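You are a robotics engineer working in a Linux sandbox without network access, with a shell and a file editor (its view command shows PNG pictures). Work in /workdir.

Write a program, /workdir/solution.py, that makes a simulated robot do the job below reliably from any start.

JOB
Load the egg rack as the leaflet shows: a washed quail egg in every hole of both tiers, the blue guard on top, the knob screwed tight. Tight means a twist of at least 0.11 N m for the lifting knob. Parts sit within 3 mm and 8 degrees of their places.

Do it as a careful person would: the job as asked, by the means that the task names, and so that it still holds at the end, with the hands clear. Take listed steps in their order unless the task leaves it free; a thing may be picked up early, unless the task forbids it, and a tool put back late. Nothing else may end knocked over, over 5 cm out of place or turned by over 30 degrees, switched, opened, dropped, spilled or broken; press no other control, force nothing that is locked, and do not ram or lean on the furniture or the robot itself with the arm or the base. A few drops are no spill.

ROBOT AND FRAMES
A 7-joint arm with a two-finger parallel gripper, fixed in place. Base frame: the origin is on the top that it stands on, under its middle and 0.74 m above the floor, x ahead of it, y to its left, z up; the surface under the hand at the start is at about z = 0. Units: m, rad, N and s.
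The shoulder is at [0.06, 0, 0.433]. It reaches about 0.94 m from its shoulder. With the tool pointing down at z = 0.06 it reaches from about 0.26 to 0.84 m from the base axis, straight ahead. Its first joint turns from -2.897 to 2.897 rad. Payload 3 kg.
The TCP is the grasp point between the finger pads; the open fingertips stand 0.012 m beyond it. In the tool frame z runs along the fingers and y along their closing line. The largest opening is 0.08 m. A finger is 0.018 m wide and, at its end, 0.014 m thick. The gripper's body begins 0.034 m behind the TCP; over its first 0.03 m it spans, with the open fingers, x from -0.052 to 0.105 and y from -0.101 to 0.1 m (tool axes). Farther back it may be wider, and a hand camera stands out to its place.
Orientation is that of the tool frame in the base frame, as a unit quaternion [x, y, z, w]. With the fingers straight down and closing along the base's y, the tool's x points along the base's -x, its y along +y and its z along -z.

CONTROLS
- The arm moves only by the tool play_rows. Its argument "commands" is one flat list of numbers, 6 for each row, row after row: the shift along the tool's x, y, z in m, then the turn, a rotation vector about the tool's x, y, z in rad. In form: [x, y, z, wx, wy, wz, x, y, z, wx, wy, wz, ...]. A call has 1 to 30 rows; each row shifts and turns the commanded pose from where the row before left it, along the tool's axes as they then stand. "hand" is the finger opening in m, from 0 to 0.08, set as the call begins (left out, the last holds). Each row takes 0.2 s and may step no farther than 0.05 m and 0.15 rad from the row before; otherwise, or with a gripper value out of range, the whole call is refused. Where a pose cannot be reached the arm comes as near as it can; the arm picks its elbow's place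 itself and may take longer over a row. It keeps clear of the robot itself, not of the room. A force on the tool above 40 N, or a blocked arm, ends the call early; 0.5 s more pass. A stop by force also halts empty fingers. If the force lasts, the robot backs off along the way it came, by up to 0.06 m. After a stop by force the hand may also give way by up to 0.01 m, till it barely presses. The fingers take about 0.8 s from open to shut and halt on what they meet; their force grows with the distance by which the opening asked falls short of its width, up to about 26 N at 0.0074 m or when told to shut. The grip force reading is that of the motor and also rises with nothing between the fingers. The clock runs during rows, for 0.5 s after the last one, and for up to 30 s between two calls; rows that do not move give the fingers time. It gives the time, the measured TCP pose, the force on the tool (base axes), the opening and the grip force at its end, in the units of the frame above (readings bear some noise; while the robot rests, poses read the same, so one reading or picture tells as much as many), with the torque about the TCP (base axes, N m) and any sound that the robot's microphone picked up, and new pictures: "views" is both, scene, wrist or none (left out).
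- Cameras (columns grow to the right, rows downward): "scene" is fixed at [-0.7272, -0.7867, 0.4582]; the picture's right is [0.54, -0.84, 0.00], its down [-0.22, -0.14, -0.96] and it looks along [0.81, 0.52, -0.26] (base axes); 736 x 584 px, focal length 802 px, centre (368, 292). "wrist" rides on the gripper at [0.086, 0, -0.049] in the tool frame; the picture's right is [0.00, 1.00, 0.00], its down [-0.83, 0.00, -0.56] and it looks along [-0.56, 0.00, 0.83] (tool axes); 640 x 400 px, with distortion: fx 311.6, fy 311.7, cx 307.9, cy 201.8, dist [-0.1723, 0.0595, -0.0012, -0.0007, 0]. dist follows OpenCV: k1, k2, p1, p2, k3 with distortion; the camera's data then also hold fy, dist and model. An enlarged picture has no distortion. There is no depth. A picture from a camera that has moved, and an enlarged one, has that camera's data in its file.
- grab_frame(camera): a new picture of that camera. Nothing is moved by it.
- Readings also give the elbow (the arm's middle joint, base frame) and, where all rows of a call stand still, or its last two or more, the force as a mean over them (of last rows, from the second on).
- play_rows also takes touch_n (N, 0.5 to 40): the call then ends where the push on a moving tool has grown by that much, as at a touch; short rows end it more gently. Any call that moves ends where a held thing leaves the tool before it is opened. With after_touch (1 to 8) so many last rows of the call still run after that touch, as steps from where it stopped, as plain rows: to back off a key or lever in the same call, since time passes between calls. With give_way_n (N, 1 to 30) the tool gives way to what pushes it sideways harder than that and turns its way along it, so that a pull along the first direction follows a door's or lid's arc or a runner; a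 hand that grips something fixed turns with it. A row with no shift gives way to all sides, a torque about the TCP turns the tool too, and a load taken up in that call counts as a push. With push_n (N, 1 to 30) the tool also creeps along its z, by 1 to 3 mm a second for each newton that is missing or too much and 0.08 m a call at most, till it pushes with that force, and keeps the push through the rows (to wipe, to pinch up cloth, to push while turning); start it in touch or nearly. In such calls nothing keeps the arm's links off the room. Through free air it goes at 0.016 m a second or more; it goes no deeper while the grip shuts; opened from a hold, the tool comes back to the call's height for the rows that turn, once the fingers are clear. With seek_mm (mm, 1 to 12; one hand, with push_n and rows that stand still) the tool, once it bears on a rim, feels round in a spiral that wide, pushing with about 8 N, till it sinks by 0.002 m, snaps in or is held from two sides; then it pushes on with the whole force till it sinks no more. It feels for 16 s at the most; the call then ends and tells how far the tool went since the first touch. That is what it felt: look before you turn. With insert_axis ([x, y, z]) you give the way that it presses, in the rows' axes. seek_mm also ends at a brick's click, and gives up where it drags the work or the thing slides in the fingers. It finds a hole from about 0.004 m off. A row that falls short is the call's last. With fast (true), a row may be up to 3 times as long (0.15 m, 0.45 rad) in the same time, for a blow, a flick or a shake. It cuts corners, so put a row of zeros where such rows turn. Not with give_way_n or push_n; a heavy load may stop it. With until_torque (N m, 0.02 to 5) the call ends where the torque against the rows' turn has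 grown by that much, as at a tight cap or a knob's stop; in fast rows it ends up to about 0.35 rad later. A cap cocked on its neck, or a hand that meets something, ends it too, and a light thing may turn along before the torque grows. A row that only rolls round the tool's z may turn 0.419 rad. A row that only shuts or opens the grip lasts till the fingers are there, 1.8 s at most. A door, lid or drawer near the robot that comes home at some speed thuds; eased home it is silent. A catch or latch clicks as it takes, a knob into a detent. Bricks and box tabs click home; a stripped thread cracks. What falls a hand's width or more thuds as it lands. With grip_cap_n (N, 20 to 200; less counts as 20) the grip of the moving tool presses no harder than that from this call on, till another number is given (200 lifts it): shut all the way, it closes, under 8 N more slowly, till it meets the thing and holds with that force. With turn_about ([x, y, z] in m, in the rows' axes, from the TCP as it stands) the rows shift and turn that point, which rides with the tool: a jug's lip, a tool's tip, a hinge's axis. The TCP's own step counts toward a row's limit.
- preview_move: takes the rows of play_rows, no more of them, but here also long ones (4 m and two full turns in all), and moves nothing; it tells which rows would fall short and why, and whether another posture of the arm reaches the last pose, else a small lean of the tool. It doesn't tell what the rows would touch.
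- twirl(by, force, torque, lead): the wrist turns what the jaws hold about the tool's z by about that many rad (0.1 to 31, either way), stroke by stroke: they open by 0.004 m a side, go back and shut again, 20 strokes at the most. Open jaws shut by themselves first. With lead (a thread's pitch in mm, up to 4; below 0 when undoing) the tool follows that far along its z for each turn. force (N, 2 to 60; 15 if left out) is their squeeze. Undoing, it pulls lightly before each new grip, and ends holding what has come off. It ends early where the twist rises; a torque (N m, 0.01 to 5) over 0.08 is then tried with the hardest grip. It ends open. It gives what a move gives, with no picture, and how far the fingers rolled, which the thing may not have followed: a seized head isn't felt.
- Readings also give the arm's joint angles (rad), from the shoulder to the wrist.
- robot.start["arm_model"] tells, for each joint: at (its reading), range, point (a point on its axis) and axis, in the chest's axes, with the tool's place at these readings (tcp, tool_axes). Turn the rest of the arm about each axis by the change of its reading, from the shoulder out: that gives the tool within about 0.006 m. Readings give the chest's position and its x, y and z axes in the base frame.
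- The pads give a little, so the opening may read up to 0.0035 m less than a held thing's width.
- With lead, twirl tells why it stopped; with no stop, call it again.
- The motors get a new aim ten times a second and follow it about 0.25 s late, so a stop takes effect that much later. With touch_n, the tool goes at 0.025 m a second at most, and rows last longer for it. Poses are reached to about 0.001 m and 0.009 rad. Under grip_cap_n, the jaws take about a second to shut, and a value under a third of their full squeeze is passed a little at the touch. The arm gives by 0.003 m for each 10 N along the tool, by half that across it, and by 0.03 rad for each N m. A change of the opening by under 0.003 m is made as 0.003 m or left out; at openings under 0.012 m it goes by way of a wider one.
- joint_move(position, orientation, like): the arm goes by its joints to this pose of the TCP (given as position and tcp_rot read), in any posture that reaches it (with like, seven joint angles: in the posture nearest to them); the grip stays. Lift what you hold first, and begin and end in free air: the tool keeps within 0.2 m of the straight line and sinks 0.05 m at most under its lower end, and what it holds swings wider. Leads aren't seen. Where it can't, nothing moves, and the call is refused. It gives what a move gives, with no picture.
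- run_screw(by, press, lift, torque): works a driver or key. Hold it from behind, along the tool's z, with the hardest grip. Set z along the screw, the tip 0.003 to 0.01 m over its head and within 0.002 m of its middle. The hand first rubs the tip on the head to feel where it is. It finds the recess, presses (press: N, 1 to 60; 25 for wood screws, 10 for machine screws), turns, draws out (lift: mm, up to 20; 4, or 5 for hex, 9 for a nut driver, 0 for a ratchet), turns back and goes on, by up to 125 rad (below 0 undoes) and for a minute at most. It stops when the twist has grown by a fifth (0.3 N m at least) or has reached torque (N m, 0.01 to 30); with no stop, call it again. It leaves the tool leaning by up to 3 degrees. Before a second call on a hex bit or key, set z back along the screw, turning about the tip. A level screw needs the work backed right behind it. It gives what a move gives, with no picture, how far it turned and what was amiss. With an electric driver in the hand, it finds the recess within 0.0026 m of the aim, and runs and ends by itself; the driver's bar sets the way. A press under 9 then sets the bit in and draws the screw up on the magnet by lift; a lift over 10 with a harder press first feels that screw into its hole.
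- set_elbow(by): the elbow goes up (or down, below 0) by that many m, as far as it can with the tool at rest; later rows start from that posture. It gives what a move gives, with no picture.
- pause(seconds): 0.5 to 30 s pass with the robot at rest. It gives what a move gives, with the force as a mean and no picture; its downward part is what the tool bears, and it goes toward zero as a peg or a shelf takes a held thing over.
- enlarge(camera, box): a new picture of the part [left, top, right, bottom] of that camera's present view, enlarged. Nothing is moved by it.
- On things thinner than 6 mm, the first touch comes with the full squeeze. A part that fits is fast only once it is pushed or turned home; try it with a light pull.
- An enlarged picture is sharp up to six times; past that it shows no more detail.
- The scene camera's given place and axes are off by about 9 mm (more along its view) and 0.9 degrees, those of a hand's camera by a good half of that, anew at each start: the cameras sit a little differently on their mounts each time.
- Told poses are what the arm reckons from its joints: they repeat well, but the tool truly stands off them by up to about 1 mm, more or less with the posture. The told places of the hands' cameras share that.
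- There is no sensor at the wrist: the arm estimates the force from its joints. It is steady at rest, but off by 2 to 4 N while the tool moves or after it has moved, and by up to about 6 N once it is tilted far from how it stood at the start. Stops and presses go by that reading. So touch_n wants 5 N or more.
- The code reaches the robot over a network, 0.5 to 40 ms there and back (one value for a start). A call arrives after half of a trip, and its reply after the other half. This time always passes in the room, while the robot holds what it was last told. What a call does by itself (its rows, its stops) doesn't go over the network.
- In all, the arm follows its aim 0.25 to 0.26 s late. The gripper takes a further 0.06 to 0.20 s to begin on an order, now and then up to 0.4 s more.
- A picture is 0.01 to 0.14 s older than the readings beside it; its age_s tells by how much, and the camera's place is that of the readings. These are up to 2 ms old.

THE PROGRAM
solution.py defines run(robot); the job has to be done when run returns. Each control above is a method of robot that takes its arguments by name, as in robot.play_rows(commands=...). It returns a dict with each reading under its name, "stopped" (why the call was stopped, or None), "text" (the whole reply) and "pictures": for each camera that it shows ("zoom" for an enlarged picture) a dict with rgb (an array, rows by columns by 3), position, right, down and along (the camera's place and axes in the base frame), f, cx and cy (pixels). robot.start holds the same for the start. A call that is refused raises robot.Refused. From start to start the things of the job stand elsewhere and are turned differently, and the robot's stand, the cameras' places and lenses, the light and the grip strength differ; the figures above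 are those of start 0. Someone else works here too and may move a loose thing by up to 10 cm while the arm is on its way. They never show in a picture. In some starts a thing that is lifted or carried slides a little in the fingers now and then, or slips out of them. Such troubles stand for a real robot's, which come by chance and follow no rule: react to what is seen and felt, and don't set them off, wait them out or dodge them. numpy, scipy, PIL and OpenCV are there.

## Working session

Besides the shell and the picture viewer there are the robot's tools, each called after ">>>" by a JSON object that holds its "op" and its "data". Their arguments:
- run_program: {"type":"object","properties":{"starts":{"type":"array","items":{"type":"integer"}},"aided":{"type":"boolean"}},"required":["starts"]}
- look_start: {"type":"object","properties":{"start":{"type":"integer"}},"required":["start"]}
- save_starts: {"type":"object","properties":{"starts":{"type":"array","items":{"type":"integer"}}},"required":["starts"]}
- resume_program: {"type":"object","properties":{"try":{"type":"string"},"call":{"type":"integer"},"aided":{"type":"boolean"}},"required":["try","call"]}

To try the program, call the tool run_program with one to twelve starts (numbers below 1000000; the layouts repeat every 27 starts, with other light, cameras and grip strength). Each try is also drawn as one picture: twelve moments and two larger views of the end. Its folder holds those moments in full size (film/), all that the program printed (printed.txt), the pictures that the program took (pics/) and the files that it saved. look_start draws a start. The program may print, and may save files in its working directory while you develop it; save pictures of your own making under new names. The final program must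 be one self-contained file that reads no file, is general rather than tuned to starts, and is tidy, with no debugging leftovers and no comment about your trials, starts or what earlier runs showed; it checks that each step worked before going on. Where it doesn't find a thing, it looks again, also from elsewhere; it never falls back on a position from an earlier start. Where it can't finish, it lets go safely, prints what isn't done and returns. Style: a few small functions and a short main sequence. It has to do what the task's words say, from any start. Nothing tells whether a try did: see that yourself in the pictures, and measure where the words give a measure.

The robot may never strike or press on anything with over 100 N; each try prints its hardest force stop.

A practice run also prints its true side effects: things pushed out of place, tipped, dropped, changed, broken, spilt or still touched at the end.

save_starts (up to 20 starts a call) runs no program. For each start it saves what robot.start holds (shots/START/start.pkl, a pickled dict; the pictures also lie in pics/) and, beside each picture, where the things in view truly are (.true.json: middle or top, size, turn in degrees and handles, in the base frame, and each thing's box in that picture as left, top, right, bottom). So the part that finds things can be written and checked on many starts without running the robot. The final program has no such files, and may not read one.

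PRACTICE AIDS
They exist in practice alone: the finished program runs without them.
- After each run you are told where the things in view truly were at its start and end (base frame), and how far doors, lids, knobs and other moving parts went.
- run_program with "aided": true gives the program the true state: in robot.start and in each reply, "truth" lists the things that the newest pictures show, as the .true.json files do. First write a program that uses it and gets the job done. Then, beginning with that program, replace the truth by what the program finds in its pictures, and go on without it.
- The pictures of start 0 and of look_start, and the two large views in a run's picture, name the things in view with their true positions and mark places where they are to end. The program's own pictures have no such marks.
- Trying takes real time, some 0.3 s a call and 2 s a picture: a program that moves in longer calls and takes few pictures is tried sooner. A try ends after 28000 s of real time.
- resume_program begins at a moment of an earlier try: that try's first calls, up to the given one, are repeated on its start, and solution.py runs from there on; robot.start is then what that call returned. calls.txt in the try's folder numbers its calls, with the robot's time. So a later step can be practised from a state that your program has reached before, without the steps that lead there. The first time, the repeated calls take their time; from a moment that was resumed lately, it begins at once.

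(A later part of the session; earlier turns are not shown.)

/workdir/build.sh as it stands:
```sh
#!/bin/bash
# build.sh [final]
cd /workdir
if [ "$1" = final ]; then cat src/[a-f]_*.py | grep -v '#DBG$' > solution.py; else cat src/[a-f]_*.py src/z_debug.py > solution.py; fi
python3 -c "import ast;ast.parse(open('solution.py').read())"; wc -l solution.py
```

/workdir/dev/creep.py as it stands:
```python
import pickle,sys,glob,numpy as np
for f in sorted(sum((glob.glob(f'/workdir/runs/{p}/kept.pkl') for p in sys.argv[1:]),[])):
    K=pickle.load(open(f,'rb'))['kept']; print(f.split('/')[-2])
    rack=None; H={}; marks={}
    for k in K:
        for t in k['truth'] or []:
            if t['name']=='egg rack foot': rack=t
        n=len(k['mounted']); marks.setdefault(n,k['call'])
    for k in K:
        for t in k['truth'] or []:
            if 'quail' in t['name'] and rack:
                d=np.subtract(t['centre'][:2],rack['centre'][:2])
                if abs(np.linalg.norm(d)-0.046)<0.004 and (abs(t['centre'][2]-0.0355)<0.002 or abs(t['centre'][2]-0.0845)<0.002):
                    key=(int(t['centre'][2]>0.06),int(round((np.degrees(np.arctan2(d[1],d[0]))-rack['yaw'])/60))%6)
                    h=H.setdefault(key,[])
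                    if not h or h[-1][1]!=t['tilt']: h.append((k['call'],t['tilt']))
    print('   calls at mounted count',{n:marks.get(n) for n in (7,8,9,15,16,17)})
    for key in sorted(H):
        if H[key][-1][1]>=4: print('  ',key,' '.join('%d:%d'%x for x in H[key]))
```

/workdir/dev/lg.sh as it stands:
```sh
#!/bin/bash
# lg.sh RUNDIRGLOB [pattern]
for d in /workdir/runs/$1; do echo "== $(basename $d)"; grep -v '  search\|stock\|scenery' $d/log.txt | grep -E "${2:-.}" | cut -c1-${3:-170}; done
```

```bash
cd /workdir && python3 dev/creep.py '074*' ; dev/lg.sh '074*' 'TRUTH|TROUBLE' 200
```

```text
074_start321
   calls at mounted count {7: 337, 8: 393, 9: 418, 15: 574, 16: 617, 17: 641}
   (0, 5) 337:2 758:4
074_start331
   calls at mounted count {7: 249, 8: 304, 9: 355, 15: 572, 16: 660, 17: 684}
   (0, 3) 224:1 304:2 739:3 764:4
074_start332
   calls at mounted count {7: 277, 8: 338, 9: 363, 15: 570, 16: 640, 17: 664}
   (0, 4) 252:1 699:2 749:3 776:4
   (1, 1) 414:1 520:2 724:3 776:4
074_start333
   calls at mounted count {7: 242, 8: 297, 9: 322, 15: 504, 16: 621, 17: 675}
   (1, 3) 479:1 758:2 795:4
074_start334
   calls at mounted count {7: 240, 8: 297, 9: 323, 15: 474, 16: 516, 17: 540}
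   (1, 0) 474:1 572:2 622:3 649:4
074_start335
   calls at mounted count {7: 248, 8: 361, 9: 385, 15: 593, 16: 635, 17: 659}
   (1, 1) 568:1 695:2 720:3 772:4
   (1, 2) 490:4 518:3 695:4
074_start336
   calls at mounted count {7: 346, 8: 431, 9: 456, 15: 666, 16: 709, 17: 733}
   (0, 3) 321:1 374:2 666:3 788:4
   (0, 5) 191:3 840:4
074_start337
   calls at mounted count {7: 271, 8: 326, 9: 352, 15: 564, 16: 607, 17: 629}
   (0, 5) 168:1 221:2 684:3 736:4
   (1, 5) 461:6 489:1 659:2 709:3 736:4
074_start338
   calls at mounted count {7: 267, 8: 326, 9: 351, 15: 500, 16: 719, 17: 743}
   (0, 2) 164:2 192:1 217:2 587:3 823:4
   (1, 2) 425:2 513:3 630:4 798:5
   (1, 5) 450:1 513:2 587:3 602:4
074_start339
   calls at mounted count {7: 268, 8: 323, 9: 348, 15: 528, 16: 571, 17: 595}
   (1, 3) 475:3 503:1 626:2 651:3 703:4
074_start340
   calls at mounted count {7: 271, 8: 354, 9: 410, 15: 619, 16: 661, 17: 686}
   (0, 1) 271:3 299:2 530:3 745:4
074_start341
   calls at mounted count {7: 268, 8: 409, 9: 434, 15: 687, 16: 730, 17: 758}
   (0, 1) 268:3 588:4
   (0, 3) 165:4 193:1 281:2 637:3 788:4
== 074_start321
 56 TROUBLE the views of the tier do not agree
294 TROUBLE the egg stood askew
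648   TRUTH rack [0.302, 0.218] 96.0 knob 0.143 rel 202 eggs 2
745   TRUTH rack [0.302, 0.218] 96.0 knob 0.137 rel 198 eggs 3
755   TRUTH rack [0.302, 0.218] 97.0 knob 0.137 rel 198 eggs 4
== 074_start331
309 TROUBLE the tier is not where it was
392 TROUBLE the egg stood askew
529 TROUBLE the egg stood askew
597 TROUBLE the egg stood askew
691   TRUTH rack [0.346, 0.121] -80.0 knob 0.143 rel 51 eggs 2
788   TRUTH rack [0.346, 0.121] -80.0 knob 0.137 rel 44 eggs 4
798   TRUTH rack [0.346, 0.121] -81.0 knob 0.137 rel 45 eggs 4
== 074_start332
159 TROUBLE the egg stood askew
449 TROUBLE the egg stood askew
502 TROUBLE the egg stood askew
580 TROUBLE the egg stood askew
676   TRUTH rack [0.327, -0.157] 135.0 knob 0.143 rel 284 eggs 2
773   TRUTH rack [0.327, -0.157] 135.0 knob 0.137 rel 278 eggs 4
783   TRUTH rack [0.327, -0.157] 135.0 knob 0.137 rel 278 eggs 4
== 074_start333
386 TROUBLE the egg stood askew
514 TROUBLE the egg stood askew
548 TROUBLE the egg stood askew
632 TROUBLE the fingers missed the knob
685   TRUTH rack [0.375, -0.063] -135.0 knob 0.143 rel 202 eggs 2
782   TRUTH rack [0.376, -0.063] -135.0 knob 0.137 rel 195 eggs 3
792   TRUTH rack [0.375, -0.063] -134.0 knob 0.137 rel 195 eggs 4
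== 074_start334
549   TRUTH rack [0.385, 0.13] 22.0 knob 0.143 rel 114 eggs 3
646   TRUTH rack [0.385, 0.13] 22.0 knob 0.137 rel 104 eggs 4
656   TRUTH rack [0.384, 0.13] 23.0 knob 0.137 rel 104 eggs 4
== 074_start335
278 TROUBLE the egg stood askew
447 TROUBLE the egg stood askew
500 TROUBLE the egg stood askew
672   TRUTH rack [0.339, -0.141] -33.0 knob 0.143 rel 213 eggs 3
769   TRUTH rack [0.339, -0.141] -34.0 knob 0.137 rel 205 eggs 4
779   TRUTH rack [0.339, -0.14] -33.0 knob 0.137 rel 204 eggs 4
== 074_start336
 57 TROUBLE too few good views to check the camera by
227 TROUBLE the egg stood askew
356 TROUBLE the egg stood askew
516 TROUBLE the egg stood askew
548 TROUBLE the egg stood askew
740   TRUTH rack [0.275, 0.33] -91.0 knob 0.143 rel 117 eggs 3
837   TRUTH rack [0.275, 0.33] -93.0 knob 0.137 rel 112 eggs 4
847   TRUTH rack [0.274, 0.33] -90.0 knob 0.137 rel 113 eggs 4
== 074_start337
203 TROUBLE the egg stood askew
412 TROUBLE the egg stood askew
471 TROUBLE the egg stood askew
636   TRUTH rack [0.518, 0.083] -146.0 knob 0.143 rel 28 eggs 2
733   TRUTH rack [0.518, 0.083] -146.0 knob 0.137 rel 21 eggs 4
743   TRUTH rack [0.517, 0.083] -144.0 knob 0.137 rel 22 eggs 4
== 074_start338
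174 TROUBLE the egg stood askew
510 TROUBLE the egg stood askew
538 TROUBLE the egg stood askew
584 TROUBLE the egg stood askew
612 TROUBLE the egg stood askew
658 TROUBLE the egg stood askew
750   TRUTH rack [0.369, 0.111] -7.0 knob 0.143 rel 355 eggs 4
847   TRUTH rack [0.369, 0.11] -7.0 knob 0.137 rel 349 eggs 5
857   TRUTH rack [0.369, 0.111] -6.0 knob 0.137 rel 349 eggs 5
== 074_start339
485 TROUBLE the egg stood askew
603   TRUTH rack [0.34, -0.167] -123.0 knob 0.143 rel 207 eggs 2
700   TRUTH rack [0.34, -0.167] -123.0 knob 0.137 rel 199 eggs 4
710   TRUTH rack [0.339, -0.166] -121.0 knob 0.137 rel 200 eggs 4
== 074_start340
281 TROUBLE the egg stood askew
365 TROUBLE the arm was stopped: the held thing left the tool; the commanded pose is now the measured one
448 TROUBLE the egg stood askew
527 TROUBLE the egg stood askew
697   TRUTH rack [0.329, -0.152] -63.0 knob 0.143 rel 29 eggs 3
794   TRUTH rack [0.329, -0.152] -63.0 knob 0.137 rel 23 eggs 4
804   TRUTH rack [0.329, -0.152] -60.0 knob 0.137 rel 23 eggs 4
== 074_start341
175 TROUBLE the egg stood askew
278 TROUBLE the egg stood askew
316 TROUBLE the egg stood askew
469 TROUBLE the egg stood askew
532 TROUBLE the egg stood askew
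571 TROUBLE the egg stood askew
765   TRUTH rack [0.371, 0.075] -72.0 knob 0.143 rel 7 eggs 4
862   TRUTH rack [0.372, 0.075] -72.0 knob 0.137 rel 4 eggs 4
872   TRUTH rack [0.372, 0.075] -71.0 knob 0.137 rel 4 eggs 4
```

```bash
cd /workdir && ./build.sh final && python3 dev/lint.py; wc solution.py; awk 'length>120' solution.py | wc -l; grep -n -i 'DBG\|debug\|truth\|pickle\|open(' solution.py
```

```text
1706 solution.py
unused local pads_outline eye 246
unused local outline_scores score 567
 1706 10566 86355 solution.py
0
```

```bash
cd /workdir && cp solution.py dev/final_d.py && sed -n 1,560p solution.py
```

```text
"""Load the egg rack: tier, six eggs, spacer, tier, six eggs, guard, knob.

Lengths are in m, angles in rad, poses are 4x4 matrices. A thing's frame lies in
the middle of its underside, with z up.
"""
from collections import Counter
from contextlib import suppress
from copy import copy
from dataclasses import dataclass
from itertools import chain, islice, product
from typing import Callable

import cv2
import numpy as np
from scipy.optimize import least_squares
from scipy.spatial.distance import cdist
from scipy.spatial.transform import Rotation

DEG = np.pi / 180
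SIXTH = 60 * DEG
UP = np.array([0.0, 0.0, 1.0])
YAWS = np.arange(36) * 10 * DEG
inv = np.linalg.inv


class Trouble(Exception):
    """A step did not work."""


class Lost(Trouble):
    """A part is not where it was thought to be."""


# ---------------------------------------------------------------- geometry

def frame(position=(0, 0, 0), turn=(0, 0, 0)):
    pose = np.eye(4)
    pose[:3, :3] = Rotation.from_rotvec(turn).as_matrix()
    pose[:3, 3] = position
    return pose


def upright(xy, z, yaw=0.0):
    return frame((xy[0], xy[1], z), (0, 0, yaw))


def shifted(pose, shift):
    return frame(shift) @ pose


def nudged(pose, step):
    """The pose shifted by step[:3] and turned about its origin by step[3:], in base axes."""
    return frame(pose[:3, 3] + step[:3], step[3:]) @ frame(-pose[:3, 3]) @ pose


def apply(pose, points):
    return np.asarray(points) @ pose[:3, :3].T + pose[:3, 3]


def unit(vector):
    return vector / (np.linalg.norm(vector) + 1e-12)


def yaw_of(pose):
    return np.arctan2(pose[1, 0], pose[0, 0])


def tilt_of(pose):
    return np.arccos(min(1.0, abs(pose[2, 2])))


def angle_between(a, b):
    return Rotation.from_matrix(a[:3, :3].T @ b[:3, :3]).magnitude()


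def apart(a, b):
    """The distance between two poses, as seen from above."""
    return np.linalg.norm(a[:2, 3] - b[:2, 3])


def polar(radius, angle, z=0.0):
    return np.stack(np.broadcast_arrays(radius * np.cos(angle), radius * np.sin(angle), z), -1)


def wrapped(angle, period=2 * np.pi):
    return (angle + period / 2) % period - period / 2


# ---------------------------------------------------------------- the things
# An outline is an array of short strokes, (n, 2, 3), as seen from the point `eye`.

DISCS = {"tier": (0.066, 0.0105), "guard": (0.058, 0.006)}      # radius of the disc and of its holes
HOLE_CIRCLE, DISC_TOP = 0.046, 0.003
HEX_CORNER, HEX_TOP, TAPER_TOP, STUD_RADIUS, STUD_TOP = 0.0058, 0.113, 0.119, 0.0029, 0.134
EGG_RADII, EGG_TAPER = np.array([0.0132, 0.0132, 0.0164]), 0.14        # it stands on its pointed end
EGG_MIDDLE = 0.017 * UP
TRAY_SIZE, BOARD_SIZE = np.array([(0.282, 0.308), (0.179, 0.220)])
TRAY_TOP, BOARD_TOP, EGG_ON_BOARD = 0.010, 0.022, 0.013
EGG_IN_TIER = -0.0050                   # an egg's lower end, from its tier's underside
LOWER_SEAT, SPACER_SEAT, UPPER_SEAT, GUARD_SEAT, KNOB_SEAT = 0.024, 0.057, 0.073, 0.106, 0.122


def line(a, b, count=8):
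    along = (np.arange(count)[:, None] + [0.5, 0.51]) / count
    return a + along[..., None] * np.subtract(b, a)


def polygon(corners, count=8):
    return np.vstack([line(a, b, count) for a, b in zip(corners, np.roll(corners, -1, 0))])


def circle(radius, z, count, eye=None, side=0, middle=(0, 0, 0)):
    """A level circle; side 1 keeps the half nearest to the eye, -1 the farther half."""
    ring = polar(radius, np.linspace(0, 2 * np.pi, count, False)[:, None] + [0, 0.01], z)
    if eye is not None:
        ring = ring[side * np.sum(ring[:, 0, :2] * (eye - middle - ring[:, 0])[:, :2], 1) >= 0]
    return ring + middle


def flanks(radius, low, high, eye):
    """The two sides of an upright cylinder, where the eye is far enough off its axis."""
    off = radius / np.hypot(*eye[:2])
    if off > 0.4:
        return np.zeros((0, 2, 3))
    angles = np.arctan2(eye[1], eye[0]) + np.arccos(off) * np.array([-1, 1])
    return np.vstack([line(polar(radius, a, low), polar(radius, a, high), 10) for a in angles])


def disc_outline(name, height):
    radius, hole = DISCS[name]

    def outline(eye):
        corners = np.arange(6) * SIXTH
        return np.vstack([circle(radius, DISC_TOP, 96, eye, -1), polygon(polar(0.0061, corners, height), 4)]
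                         + [circle(hole, DISC_TOP, 24, eye, 1, m) for m in polar(HOLE_CIRCLE, corners)])
    return outline


def lathed(rings):
    """Points on the rings (radius, z) of a turned part."""
    radii, heights = np.transpose(rings)[..., None]
    return polar(radii, YAWS, heights).reshape(-1, 3)


def silhouette(pieces, eye):
    """The outline of a part that is made of convex pieces, each given by points on it."""
    across = np.linalg.svd(eye[None])[2][1:]

    def flat(points):
        return ((points - eye) @ across.T / ((eye - points) @ eye)[:, None]).astype(np.float32)

    hulls = [piece[cv2.convexHull(flat(piece), returnPoints=False).ravel()] for piece in pieces]
    strokes = []
    for hull in hulls:
        loop = np.vstack([hull, hull[:1]])
        run = np.r_[0, np.cumsum(np.linalg.norm(np.diff(flat(loop), axis=0), axis=1))]
        marks = (np.arange(56)[:, None] + [0, 0.1]) * run[-1] / 56
        ends = np.stack([np.interp(marks, run, values) for values in loop.T], -1)
        others = [flat(other) for other in hulls if other is not hull]
        strokes.append(ends[[all(cv2.pointPolygonTest(other, point, False) < 0 for other in others)
                             for point in flat(ends[:, 0]).tolist()]])
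    return np.vstack(strokes)


SPACER_PIECES = [lathed([(0.011, 0), (0.0115, 0.0005), (0.0115, 0.0155), (0.011, 0.016)])]
KNOB_PIECES = [lathed([(0.0103, 0), (0.011, 0.0007), (0.011, 0.015)]),
               lathed([(0.014, 0.014), (0.017, 0.017), (0.017, 0.027), (0.014, 0.030)])]


def turned_outline(pieces, radius, z):
    """A silhouette, and the near half of a circle on the part's top where the eye sees that."""
    return lambda eye: np.vstack([silhouette(pieces, eye), circle(radius, z, 24 * int(eye[2] > z + 0.02), eye, 1)])


def on_shell(directions):
    """The points of an egg's shell that go with these points of a unit ball, from the egg's middle."""
    return directions * EGG_RADII * (1 + EGG_TAPER * directions[..., 2:] * [1, 1, 0])


def egg_outline(eye):
    ray = (eye - EGG_MIDDLE) / EGG_RADII
    distance = np.linalg.norm(ray)
    across = np.linalg.svd(ray[None])[2][1:]
    return on_shell(circle(np.sqrt(1 - distance ** -2), 0, 64)[..., :2] @ across + ray / distance ** 2) + EGG_MIDDLE


def post_outline(eye, low):
    """The stud, and the hexagonal post down to the height `low`."""
    strokes = [circle(0.002, STUD_TOP, 12), flanks(STUD_RADIUS, 0.123, 0.132, eye)]
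    for corner in np.arange(6) * SIXTH if low < HEX_TOP else ():
        facing = polar(1, corner + SIXTH * np.array([-0.5, 0.5])) @ eye > HEX_CORNER
        shoulder = polar(HEX_CORNER, corner, HEX_TOP)
        if facing.any():
            strokes += [line(polar(HEX_CORNER, corner, low), shoulder, 12),
                        line(shoulder, polar(STUD_RADIUS, corner, TAPER_TOP), 4)]
        if facing[1]:
            strokes.append(line(shoulder, polar(HEX_CORNER, corner + SIXTH, HEX_TOP), 5))
    return np.vstack(strokes)


def rack_shape(parts):
    """The rack with these parts on it, whose poses are given in its own frame."""
    discs = [part for part in parts if part.shape in (TIER, GUARD)]
    level = discs[-1].pose[2, 3] + DISC_TOP if discs else 0.0
    eggs = [part.pose for part in parts if part.shape is EGG and part.pose[2, 3] > level - 0.013]
    bare = max([0.05] + [part.pose[2, 3] + part.shape.height + 0.002 for part in parts if part.shape is not EGG])

    def outline(eye):
        if discs:
            radius, hole = DISCS[discs[-1].shape.name]
            strokes = [circle(radius, level, 96, eye, -1)]
            strokes += [circle(hole, level, 24, eye, 1, m) for m in polar(HOLE_CIRCLE, np.arange(6) * SIXTH)
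                        if eye is not None and not any(np.linalg.norm(egg[:2, 3] - m[:2]) < 0.01 for egg in eggs)]
        else:
            strokes = [circle(0.0695, 0.011, 72, eye, -1), circle(0.0118, 0.0235, 16, eye, -1)]
        if eye is not None:
            strokes += [apply(egg, egg_outline(apply(inv(egg), eye))[::3]) for egg in eggs]
            strokes += [post_outline(eye, bare)] if bare < STUD_TOP else []
        return np.vstack(strokes)

    bulk = [column(0.0075, 0.02, 0.112), column(0.005, 0.117, 0.132)] + [part.bulk() for part in parts]
    return Shape("rack", outline, np.vstack(bulk), rest=0.0, period=SIXTH, width=0.011, tips=0.042)


def tray_shape(name, size, top, rim):
    """A flat tray or board with a rim along its +x side."""
    x, y = size / 2
    strokes = np.vstack([line((-x, side, top), (x - 0.008, side, top), 30) for side in (-y, y)]
                        + [line((edge, -y, z), (edge, y, z), 30) for edge, z in ((-x, top), (x, rim))])
    bulk = balls(line((x - 0.003, -y, rim - 0.004), (x - 0.003, y, rim - 0.004), 60)[:, 0], 0.0045)
    return Shape(name, lambda eye: strokes, bulk, rest=0.0, period=2 * np.pi)


def on_leaflet(across, up):
    """A point of the leaflet, which leans back along +x."""
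    return np.stack(np.broadcast_arrays(up * 0.5, across, up * 0.866), -1)


def leaflet_outline(eye):
    strokes = [line(on_leaflet(-0.21, s), on_leaflet(0.21, s), 40) for s in (0.001, 0.091, 0.297)]
    if eye is not None:
        strokes += [line(on_leaflet(y, 0), on_leaflet(y, 0.297), 20) for y in (-0.21, 0.21)]
    return np.vstack(strokes)


def pads_outline(eye):
    """The tip, the outer side and the back of each dark pad of the wide open hand, in the tool frame."""
    pad = np.vstack([line((0.0091, 0.041, 0.0096), (0.0091, 0.048, 0.0096), 8),
                     line((0.0091, 0.0492, -0.0045), (0.0091, 0.0492, 0.0085), 12),
                     line((0.0071, 0.048, -0.0056), (-0.0069, 0.048, -0.0056), 10)])
    return np.vstack([pad, pad * [1, -1, 1]])


def column(radius, low, high, xy=(0, 0)):
    """Balls (x, y, z, radius) that fill an upright cylinder."""
    heights = np.linspace(low, high, int((high - low) / radius) + 2)
    return np.array([(*xy, z, radius) for z in heights])


def balls(points, radius):
    points = np.reshape(points, (-1, 3))
    return np.c_[points, np.full(len(points), radius)]


def disc_bulk(radius, height):
    return np.vstack([column(0.011, 0.008, height - 0.008),
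                      balls(polar(radius - 0.002, np.arange(24) * 15 * DEG, 0.0015), 0.002),
                      balls(polar(radius * np.array([[0.4], [0.7]]), np.arange(12) * 30 * DEG, -0.001), 0.0)])


@dataclass(eq=False)
class Shape:
    name: str
    outline: Callable
    bulk: np.ndarray            # balls that the hand has to keep clear of
    rest: float = TRAY_TOP      # the height of its underside where it is kept
    period: float = 0.0         # it looks the same after this turn; 0 if it is round
    height: float = 0.0
    width: float = 0.022        # where it is gripped
    tips: float = 0.0           # how far above its underside the fingertips end
    blot: tuple = ()            # if found by colour: weights of log R, G, B; radius; height
    least: float = 0.15         # the score at which a search has found it
    pieces: tuple = ()          # if it may topple: its convex pieces,
    tilts: tuple = ()           # and the tilts (degrees) in which it comes to rest

    @property
    def opening(self):
        return self.width + (0.006 if self is EGG else 0.012)

    @property
    def radius(self):
        return np.max(np.linalg.norm(self.bulk[:, :2], axis=1) + self.bulk[:, 3])

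    def underside(self, pose):
        return min((apply(pose, piece)[:, 2].min() for piece in self.pieces), default=pose[2, 3])

    def resting(self, spot, turn):
        """Its pose when it is turned like this and rests with its middle over the spot."""
        pose = shifted(turn, -apply(turn, self.height / 2 * UP))
        return shifted(pose, spot - self.underside(pose) * UP)


TIER = Shape("tier", disc_outline("tier", 0.033), disc_bulk(0.066, 0.033),
             period=SIXTH, height=0.033, tips=0.018, least=0.25)
GUARD = Shape("guard", disc_outline("guard", 0.016), disc_bulk(0.058, 0.016),
              period=SIXTH, height=0.016, tips=0.005, least=0.25)
SPACER = Shape("spacer", turned_outline(SPACER_PIECES, 0.0062, 0.0147), column(0.012, 0.007, 0.009),
               height=0.016, width=0.023, tips=0.003, blot=((1, -1, 0), 0.011, 0.010), least=0.25,
               pieces=SPACER_PIECES, tilts=(0, 90))
KNOB = Shape("knob", turned_outline(KNOB_PIECES, 0.014, 0.030), column(0.018, 0.015, 0.018),
             height=0.030, width=0.034, tips=0.014, blot=((-0.5, -0.5, 0), 0.017, 0.021), least=0.48,
             pieces=KNOB_PIECES, tilts=(0, 70.5, 90, 180))
EGG = Shape("egg", egg_outline, np.array([(0, 0, 0.0195, 0.0137), (0, 0, 0.011, 0.011)]), rest=EGG_ON_BOARD,
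            height=0.034, width=0.027, tips=0.0108, blot=((1, -1, 0), 0.0135, 0.019), least=0.06)
TRAY = tray_shape("tray", TRAY_SIZE, TRAY_TOP, 0.030)
BOARD = tray_shape("egg board", BOARD_SIZE, BOARD_TOP, 0.032)
LEAFLET = Shape("leaflet", leaflet_outline,
                balls(on_leaflet(*np.meshgrid(np.linspace(-0.21, 0.21, 15), np.linspace(0, 0.3, 11))), 0.025),
                rest=0.0, period=2 * np.pi)
PADS = Shape("pads", pads_outline, None, period=np.pi)
WALL = Shape("wall", None, balls((20.15, 0, 0.3), 20.0))        # behind the leaflet, as one huge ball


@dataclass(eq=False)
class Thing:
    shape: Shape
    pose: np.ndarray
    skin: tuple = ()            # an egg's speckles

    def middle(self):
        return apply(self.pose, self.shape.height / 2 * UP)

    def bulk(self):
        return np.c_[apply(self.pose, self.shape.bulk[:, :3]), self.shape.bulk[:, 3]]


def finger_boxes(opening):
    """Boxes (lower corner, upper corner) round the two fingers, in the tool frame."""
    near = opening / 2
    boxes = [((-0.009, near, -0.009), (0.009, near + 0.014, 0.012)),
             ((-0.010, near + 0.006, -0.016), (0.010, near + 0.020, -0.009)),
             ((-0.011, near + 0.010, -0.036), (0.011, near + 0.027, -0.016))]
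    return np.sort([np.multiply(box, (1, side, 1)) for box in boxes for side in (1, -1)], axis=1)


# ---------------------------------------------------------------- seeing

class View:
    """A picture of the hand's camera, with the fingers masked out."""

    def __init__(self, picture, arm, mount):
        self.rgb = picture["rgb"].astype(np.float32)
        self.focal = np.array([picture["f"], picture.get("fy", picture["f"])])
        self.centre = np.array([picture["cx"], picture["cy"]]) - 0.5
        self.lens = picture.get("dist", np.zeros(5))
        self.joints, self.tool, self.camera = arm.joints, arm.pose, arm.pose @ mount
        self.free = np.zeros(self.rgb.shape[:2], np.uint8)
        self.free[3:-3, 3:-3] = 1
        for low, high in finger_boxes(arm.opening) + [[-0.001], [0.001]]:
            self.hide(apply(self.tool, np.stack(np.meshgrid(*zip(low, high)), -1).reshape(-1, 3)))

    def pixels(self, points, camera=None):
        local = apply(inv(self.camera if camera is None else camera), points)
        x, y = np.moveaxis(np.clip(local[..., :2] / np.maximum(local[..., 2:], 1e-3), -3, 3), -1, 0)
        k1, k2, p1, p2, k3 = self.lens
        r = x * x + y * y
        gain = 1 + r * (k1 + r * (k2 + r * k3))
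        return self.centre + self.focal * np.stack([x * gain + 2 * p1 * x * y + p2 * (r + 2 * x * x),
                                                    y * gain + p1 * (r + 2 * y * y) + 2 * p2 * x * y], -1)

    def scale(self, point):
        """Pixels for each metre at this point."""
        return self.focal[0] / np.linalg.norm(point - self.camera[:3, 3])

    def hide(self, points):
        cv2.fillConvexPoly(self.free, cv2.convexHull(np.clip(self.pixels(points), -9e3, 9e3).astype(np.int32)), 0)

    def sample(self, image, pixels):
        return cv2.remap(image, pixels.astype(np.float32), None, cv2.INTER_LINEAR)

    def smoothed(self, sigma):
        return cv2.GaussianBlur(self.rgb, (0, 0), max(0.6, sigma))

    def from_above(self, grid, z):
        """The picture laid on a level grid of points at the height z, and where it is valid."""
        pixels = self.pixels(np.dstack([grid, np.full(grid.shape[:2], z)]))
        cell = np.linalg.norm(grid[0, 1] - grid[0, 0]) * self.scale(np.r_[grid.mean((0, 1)), z])
        valid = cv2.erode(self.sample(self.free, pixels), np.ones((5, 5)))
        return self.sample(self.smoothed(0.4 * cell), pixels), valid.astype(np.float32)

    def strokes(self, shape, pose):
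        """The visible part of a shape's outline: its points, their pixels and their normals."""
        strokes = shape.outline(apply(inv(pose), self.camera[:3, 3]))
        ends = self.pixels(apply(pose, strokes))
        along = ends[:, 1] - ends[:, 0]
        normals = along[:, ::-1] * [-1, 1] / (np.linalg.norm(along, axis=1)[:, None] + 1e-12)
        seen = self.sample(self.free, ends[:, :1])[:, 0] > 0
        return strokes[seen, 0], ends[seen, 0], normals[seen]

    def edges(self, shape, pose, window):
        """For each visible point of the outline, the clearest edge within `window` of it."""
        points, pixels, normals = self.strokes(shape, pose)
        if not len(points):
            return points, pixels, normals, np.zeros(0), 1.0
        reach = max(2.0, window * self.scale(apply(pose, points.mean(0))))
        steps = np.linspace(-reach, reach, 25)
        across = self.sample(self.smoothed(reach / 10), pixels[:, None] + normals[:, None] * steps[:, None])
        slope = np.linalg.norm(across[:, 2:] - across[:, :-2], axis=2)
        inner = slope[:, 1:-1]
        peaks = inner * (inner >= slope[:, :-2]) * (inner >= slope[:, 2:])
        best = np.argmax(peaks * np.exp(-0.7 * (steps[2:-2] / reach) ** 2), 1)
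        before, peak, after = (slope[np.arange(len(best)), best + k] for k in range(3))
        offset = steps[best + 2] + np.clip((before - after) / (before - 2 * peak + after - 1e-6), -1, 1) * reach / 24
        weight = peaks.max(1) / (peaks.max(1) + 1.5)
        return points, pixels + normals * offset[:, None], normals, weight, reach


# The ways in which a thing may differ from a guess: rows of shifts and turns.
LEVEL = np.diag([0.02, 0.02, 0, 0, 0, 0.3])[[0, 1, 5]]
ANY_WAY = np.diag([0.02, 0.02, 0.02, 0.05, 0.05, 0.3])
FINE = (0.002, 0.0015, 0.001, 0.0007, 0.0005)
NO_TURN = np.zeros((1, 3))
FAIR_MATCH, SAME_SPECKLES = 0.45, 0.7


def matches(shape, poses, view, blur=0.0003):
    """For each pose, how well the outline runs along the edges in the view: about 0.2 by chance, 1 at best."""
    image = view.smoothed(blur * view.scale(poses[0][:3, 3]))
    slopes = cv2.Sobel(image, -1, 1, 0), cv2.Sobel(image, -1, 0, 1)
    faint = 4 * np.median(np.sum(slopes[0] ** 2 + slopes[1] ** 2, 2)) + 1e-6
    scores = np.zeros(len(poses))
    for k, pose in enumerate(poses):
        _, pixels, normals = view.strokes(shape, pose)
        if len(pixels):
            x, y = (view.sample(slope, pixels[:, None])[:, 0] for slope in slopes)
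            across = np.sum((x * normals[:, :1] + y * normals[:, 1:]) ** 2, 1)
            scores[k] = np.sum(across / (np.sum(x * x + y * y, 1) + faint)) / (len(pixels) + 10)
    return scores


def scan(shape, poses, views, blur):
    """Of the poses, the one that matches the views best."""
    return poses[np.argmax(sum(matches(shape, poses, view, blur) for view in views))]


def fit(shape, pose, views, ways=LEVEL, windows=FINE):
    """Lay the outline on the edges in the views. Gives the pose, and its match in the worst of them."""
    ways = ways * [1, 1, 1, 1, 1, shape.period > 0 or tilt_of(pose) > 1]
    guess, step = pose, np.zeros(len(ways))
    for window in windows:
        edges = [(view, *view.edges(shape, pose, window)) for view in views]

        def misses(step):
            moved = nudged(guess, step @ ways)
            return np.concatenate([np.sum((view.pixels(apply(moved, points)) - pixels) * normals, 1) * weight / reach
                                   for view, points, pixels, normals, weight, reach in edges] + [0.1 * step])

        step = least_squares(misses, step, loss="cauchy", f_scale=0.2, max_nfev=8).x
        pose = nudged(guess, step @ ways)
    return pose, min(matches(shape, [pose], view)[0] for view in views)


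def best_of(fits):
    return max(fits, key=lambda result: result[1])


def speckles(view, pose, directions, turns=NO_TURN):
    """For each turn of an egg about its middle: how dark the points of its shell look, and how well each is seen."""
    middle, turns = apply(pose, EGG_MIDDLE), (Rotation.from_rotvec(turns).as_matrix() @ pose[:3, :3]).transpose(0, 2, 1)
    fine, coarse = (view.smoothed(blur * view.scale(middle)) + 8 for blur in (0.0004, 0.0013))
    trust = (coarse * np.clip((230 - coarse) / 50, 0.001, 1)) ** 2      # in a bright colour, unless it is burnt out
    pixels = view.pixels(on_shell(directions) @ turns + middle)
    facing = directions @ turns @ unit(view.camera[:3, 3] - middle)
    return (np.clip(view.sample(np.average(np.log(fine / coarse), 2, trust), pixels), -0.13, 0.08),
            np.clip((facing - 0.6) * 4, 0, 1) * view.sample(view.free, pixels))


def skin_of(view, pose):
    """The points of an egg's shell that a view shows, with their speckles."""
    heights = np.linspace(-1, 1, 1500)
    directions = polar(np.sqrt(1 - heights ** 2), np.arange(1500) * 2.4, heights)
    (dark,), (weight,) = speckles(view, pose, directions)
    return directions[weight > 0], dark[weight > 0], weight[weight > 0]


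def agreement(skin, view, pose, turns=NO_TURN):
    """For each turn of an egg, how well its speckles agree with those seen before: 1 at best."""
    dark, weight = speckles(view, pose, skin[0], turns)
    weight = weight * skin[2] + 1e-9
    a, b = (x - np.sum(x * weight, 1, keepdims=True) / weight.sum(1, keepdims=True) for x in (dark, skin[1]))
    scores = np.sum(a * b * weight, 1) / np.sqrt(np.sum(a * a * weight, 1) * np.sum(b * b * weight, 1) + 1e-9)
    return scores * np.minimum(1, weight.sum(1) / 100)


def rolled(pose, turn):
    middle = apply(pose, EGG_MIDDLE)
    return frame(middle, turn) @ frame(-middle) @ pose


def follow_speckles(skin, view, pose, most=28):
    """An egg's pose, turned (by about `most` degrees at most) till its speckles agree; and how well they do."""
    for step, count in ((4, most // 4), (2, 3), (1, 3), (0.5, 3), (0.5, 3)):
        turns = np.array(list(product(np.arange(-count, count + 1) * step * DEG, repeat=3)))
        scores = agreement(skin, view, pose, turns)
        pose = fit(EGG, rolled(pose, turns[scores.argmax()]), [view], windows=FINE[1 if step > 2 else 2:])[0]
    return pose, scores.max()


def far_rolls(skin, views, pose):
    """Poses for an egg that may have rolled far: by its outline in the views, and finer by its speckles in each."""
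    pose = fit(EGG, pose, views, ANY_WAY[:3])[0]
    pose, _ = best_of(fit(EGG, rolled(pose, polar(tilt * DEG, yaw)), views, ANY_WAY * [1, 1, 1, 6, 6, 1])
                      for tilt, yaw in product((15, 45, 75), YAWS[::4]))
    spins = np.arange(0, 360, 5)[:, None] * DEG * pose[:3, 2]
    pose = rolled(pose, spins[np.argmax(sum(agreement(skin, view, pose, spins) for view in views))])
    return [follow_speckles(skin, view, pose, 8)[0] for view in views]


def likeness(skin, views, pose):
    """How well both the speckles and the outline of an egg in this pose agree with all the views."""
    fits = [fit(EGG, pose, [view], windows=FINE[1:]) for view in views]
    return sum(agreement(skin, view, moved)[0] + 1.5 * match for view, (moved, match) in zip(views, fits))


def round_about(pose, span, axes=np.eye(3)[:2]):
    """The pose shifted all over a small square."""
    ticks = np.linspace(-span, span, 13)
    return [shifted(pose, a * axes[0] + b * axes[1]) for a in ticks for b in ticks]


def any_way_up(shape, spot, view):
    """Of the poses in which a part may have come to rest near a spot, the one that fits best; and its match."""
    fits = []
    for tilt in shape.tilts:
        turns = [frame(turn=yaw * UP) @ frame(turn=(0, tilt * DEG, 0)) for yaw in YAWS[::2 if tilt % 180 else 36]]
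        poses = [pose for turn in turns for pose in round_about(shape.resting(spot, turn), 0.011)]
        fits.append(fit(shape, scan(shape, poses, [view], 0.0007), [view], windows=(0.003, 0.003) + FINE))
    return best_of(fits)


def propped_up(shape, pose, view):
    """The pose of a disc that may lie with one side on something; and its match."""
    leans = [frame(shape.radius * tilt * UP, polar(tilt, yaw)) for yaw in YAWS[::3] for tilt in (0.07, 0.15, 0.23)]
    poses = [near for lean in leans for near in round_about(pose @ lean, 0.012)[::2]]
    return fit(shape, scan(shape, poses, [view], 0.001), [view], ANY_WAY, (0.004, 0.004, 0.003) + FINE)


def outline_scores(shape, view, grid, yaws):
    """How well the shape's level edges match the picture, for each yaw and point of the grid."""
    cell = np.linalg.norm(grid[0, 1] - grid[0, 0])
    outline = shape.outline(None)
    half = int(np.linalg.norm(outline[..., :2], axis=2).max() / cell) + 3
    levels = outline[:, 0, 2].round(4)
    scores = np.zeros((len(yaws), *grid.shape[:2]), np.float32)
    for level in np.unique(levels):
        image, valid = view.from_above(grid, shape.rest + level)
        slope = cv2.Sobel(image, -1, 1, 0) + 1j * cv2.Sobel(image, -1, 0, 1)
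        field = np.sum(slope ** 2, 2) / (np.sum(abs(slope) ** 2, 2) + 1500) * valid
        field = cv2.GaussianBlur(np.dstack([field.real, field.imag]).astype(np.float32), (0, 0), 0.7)
        field = cv2.copyMakeBorder(field, half, half, half, half, cv2.BORDER_CONSTANT)
```

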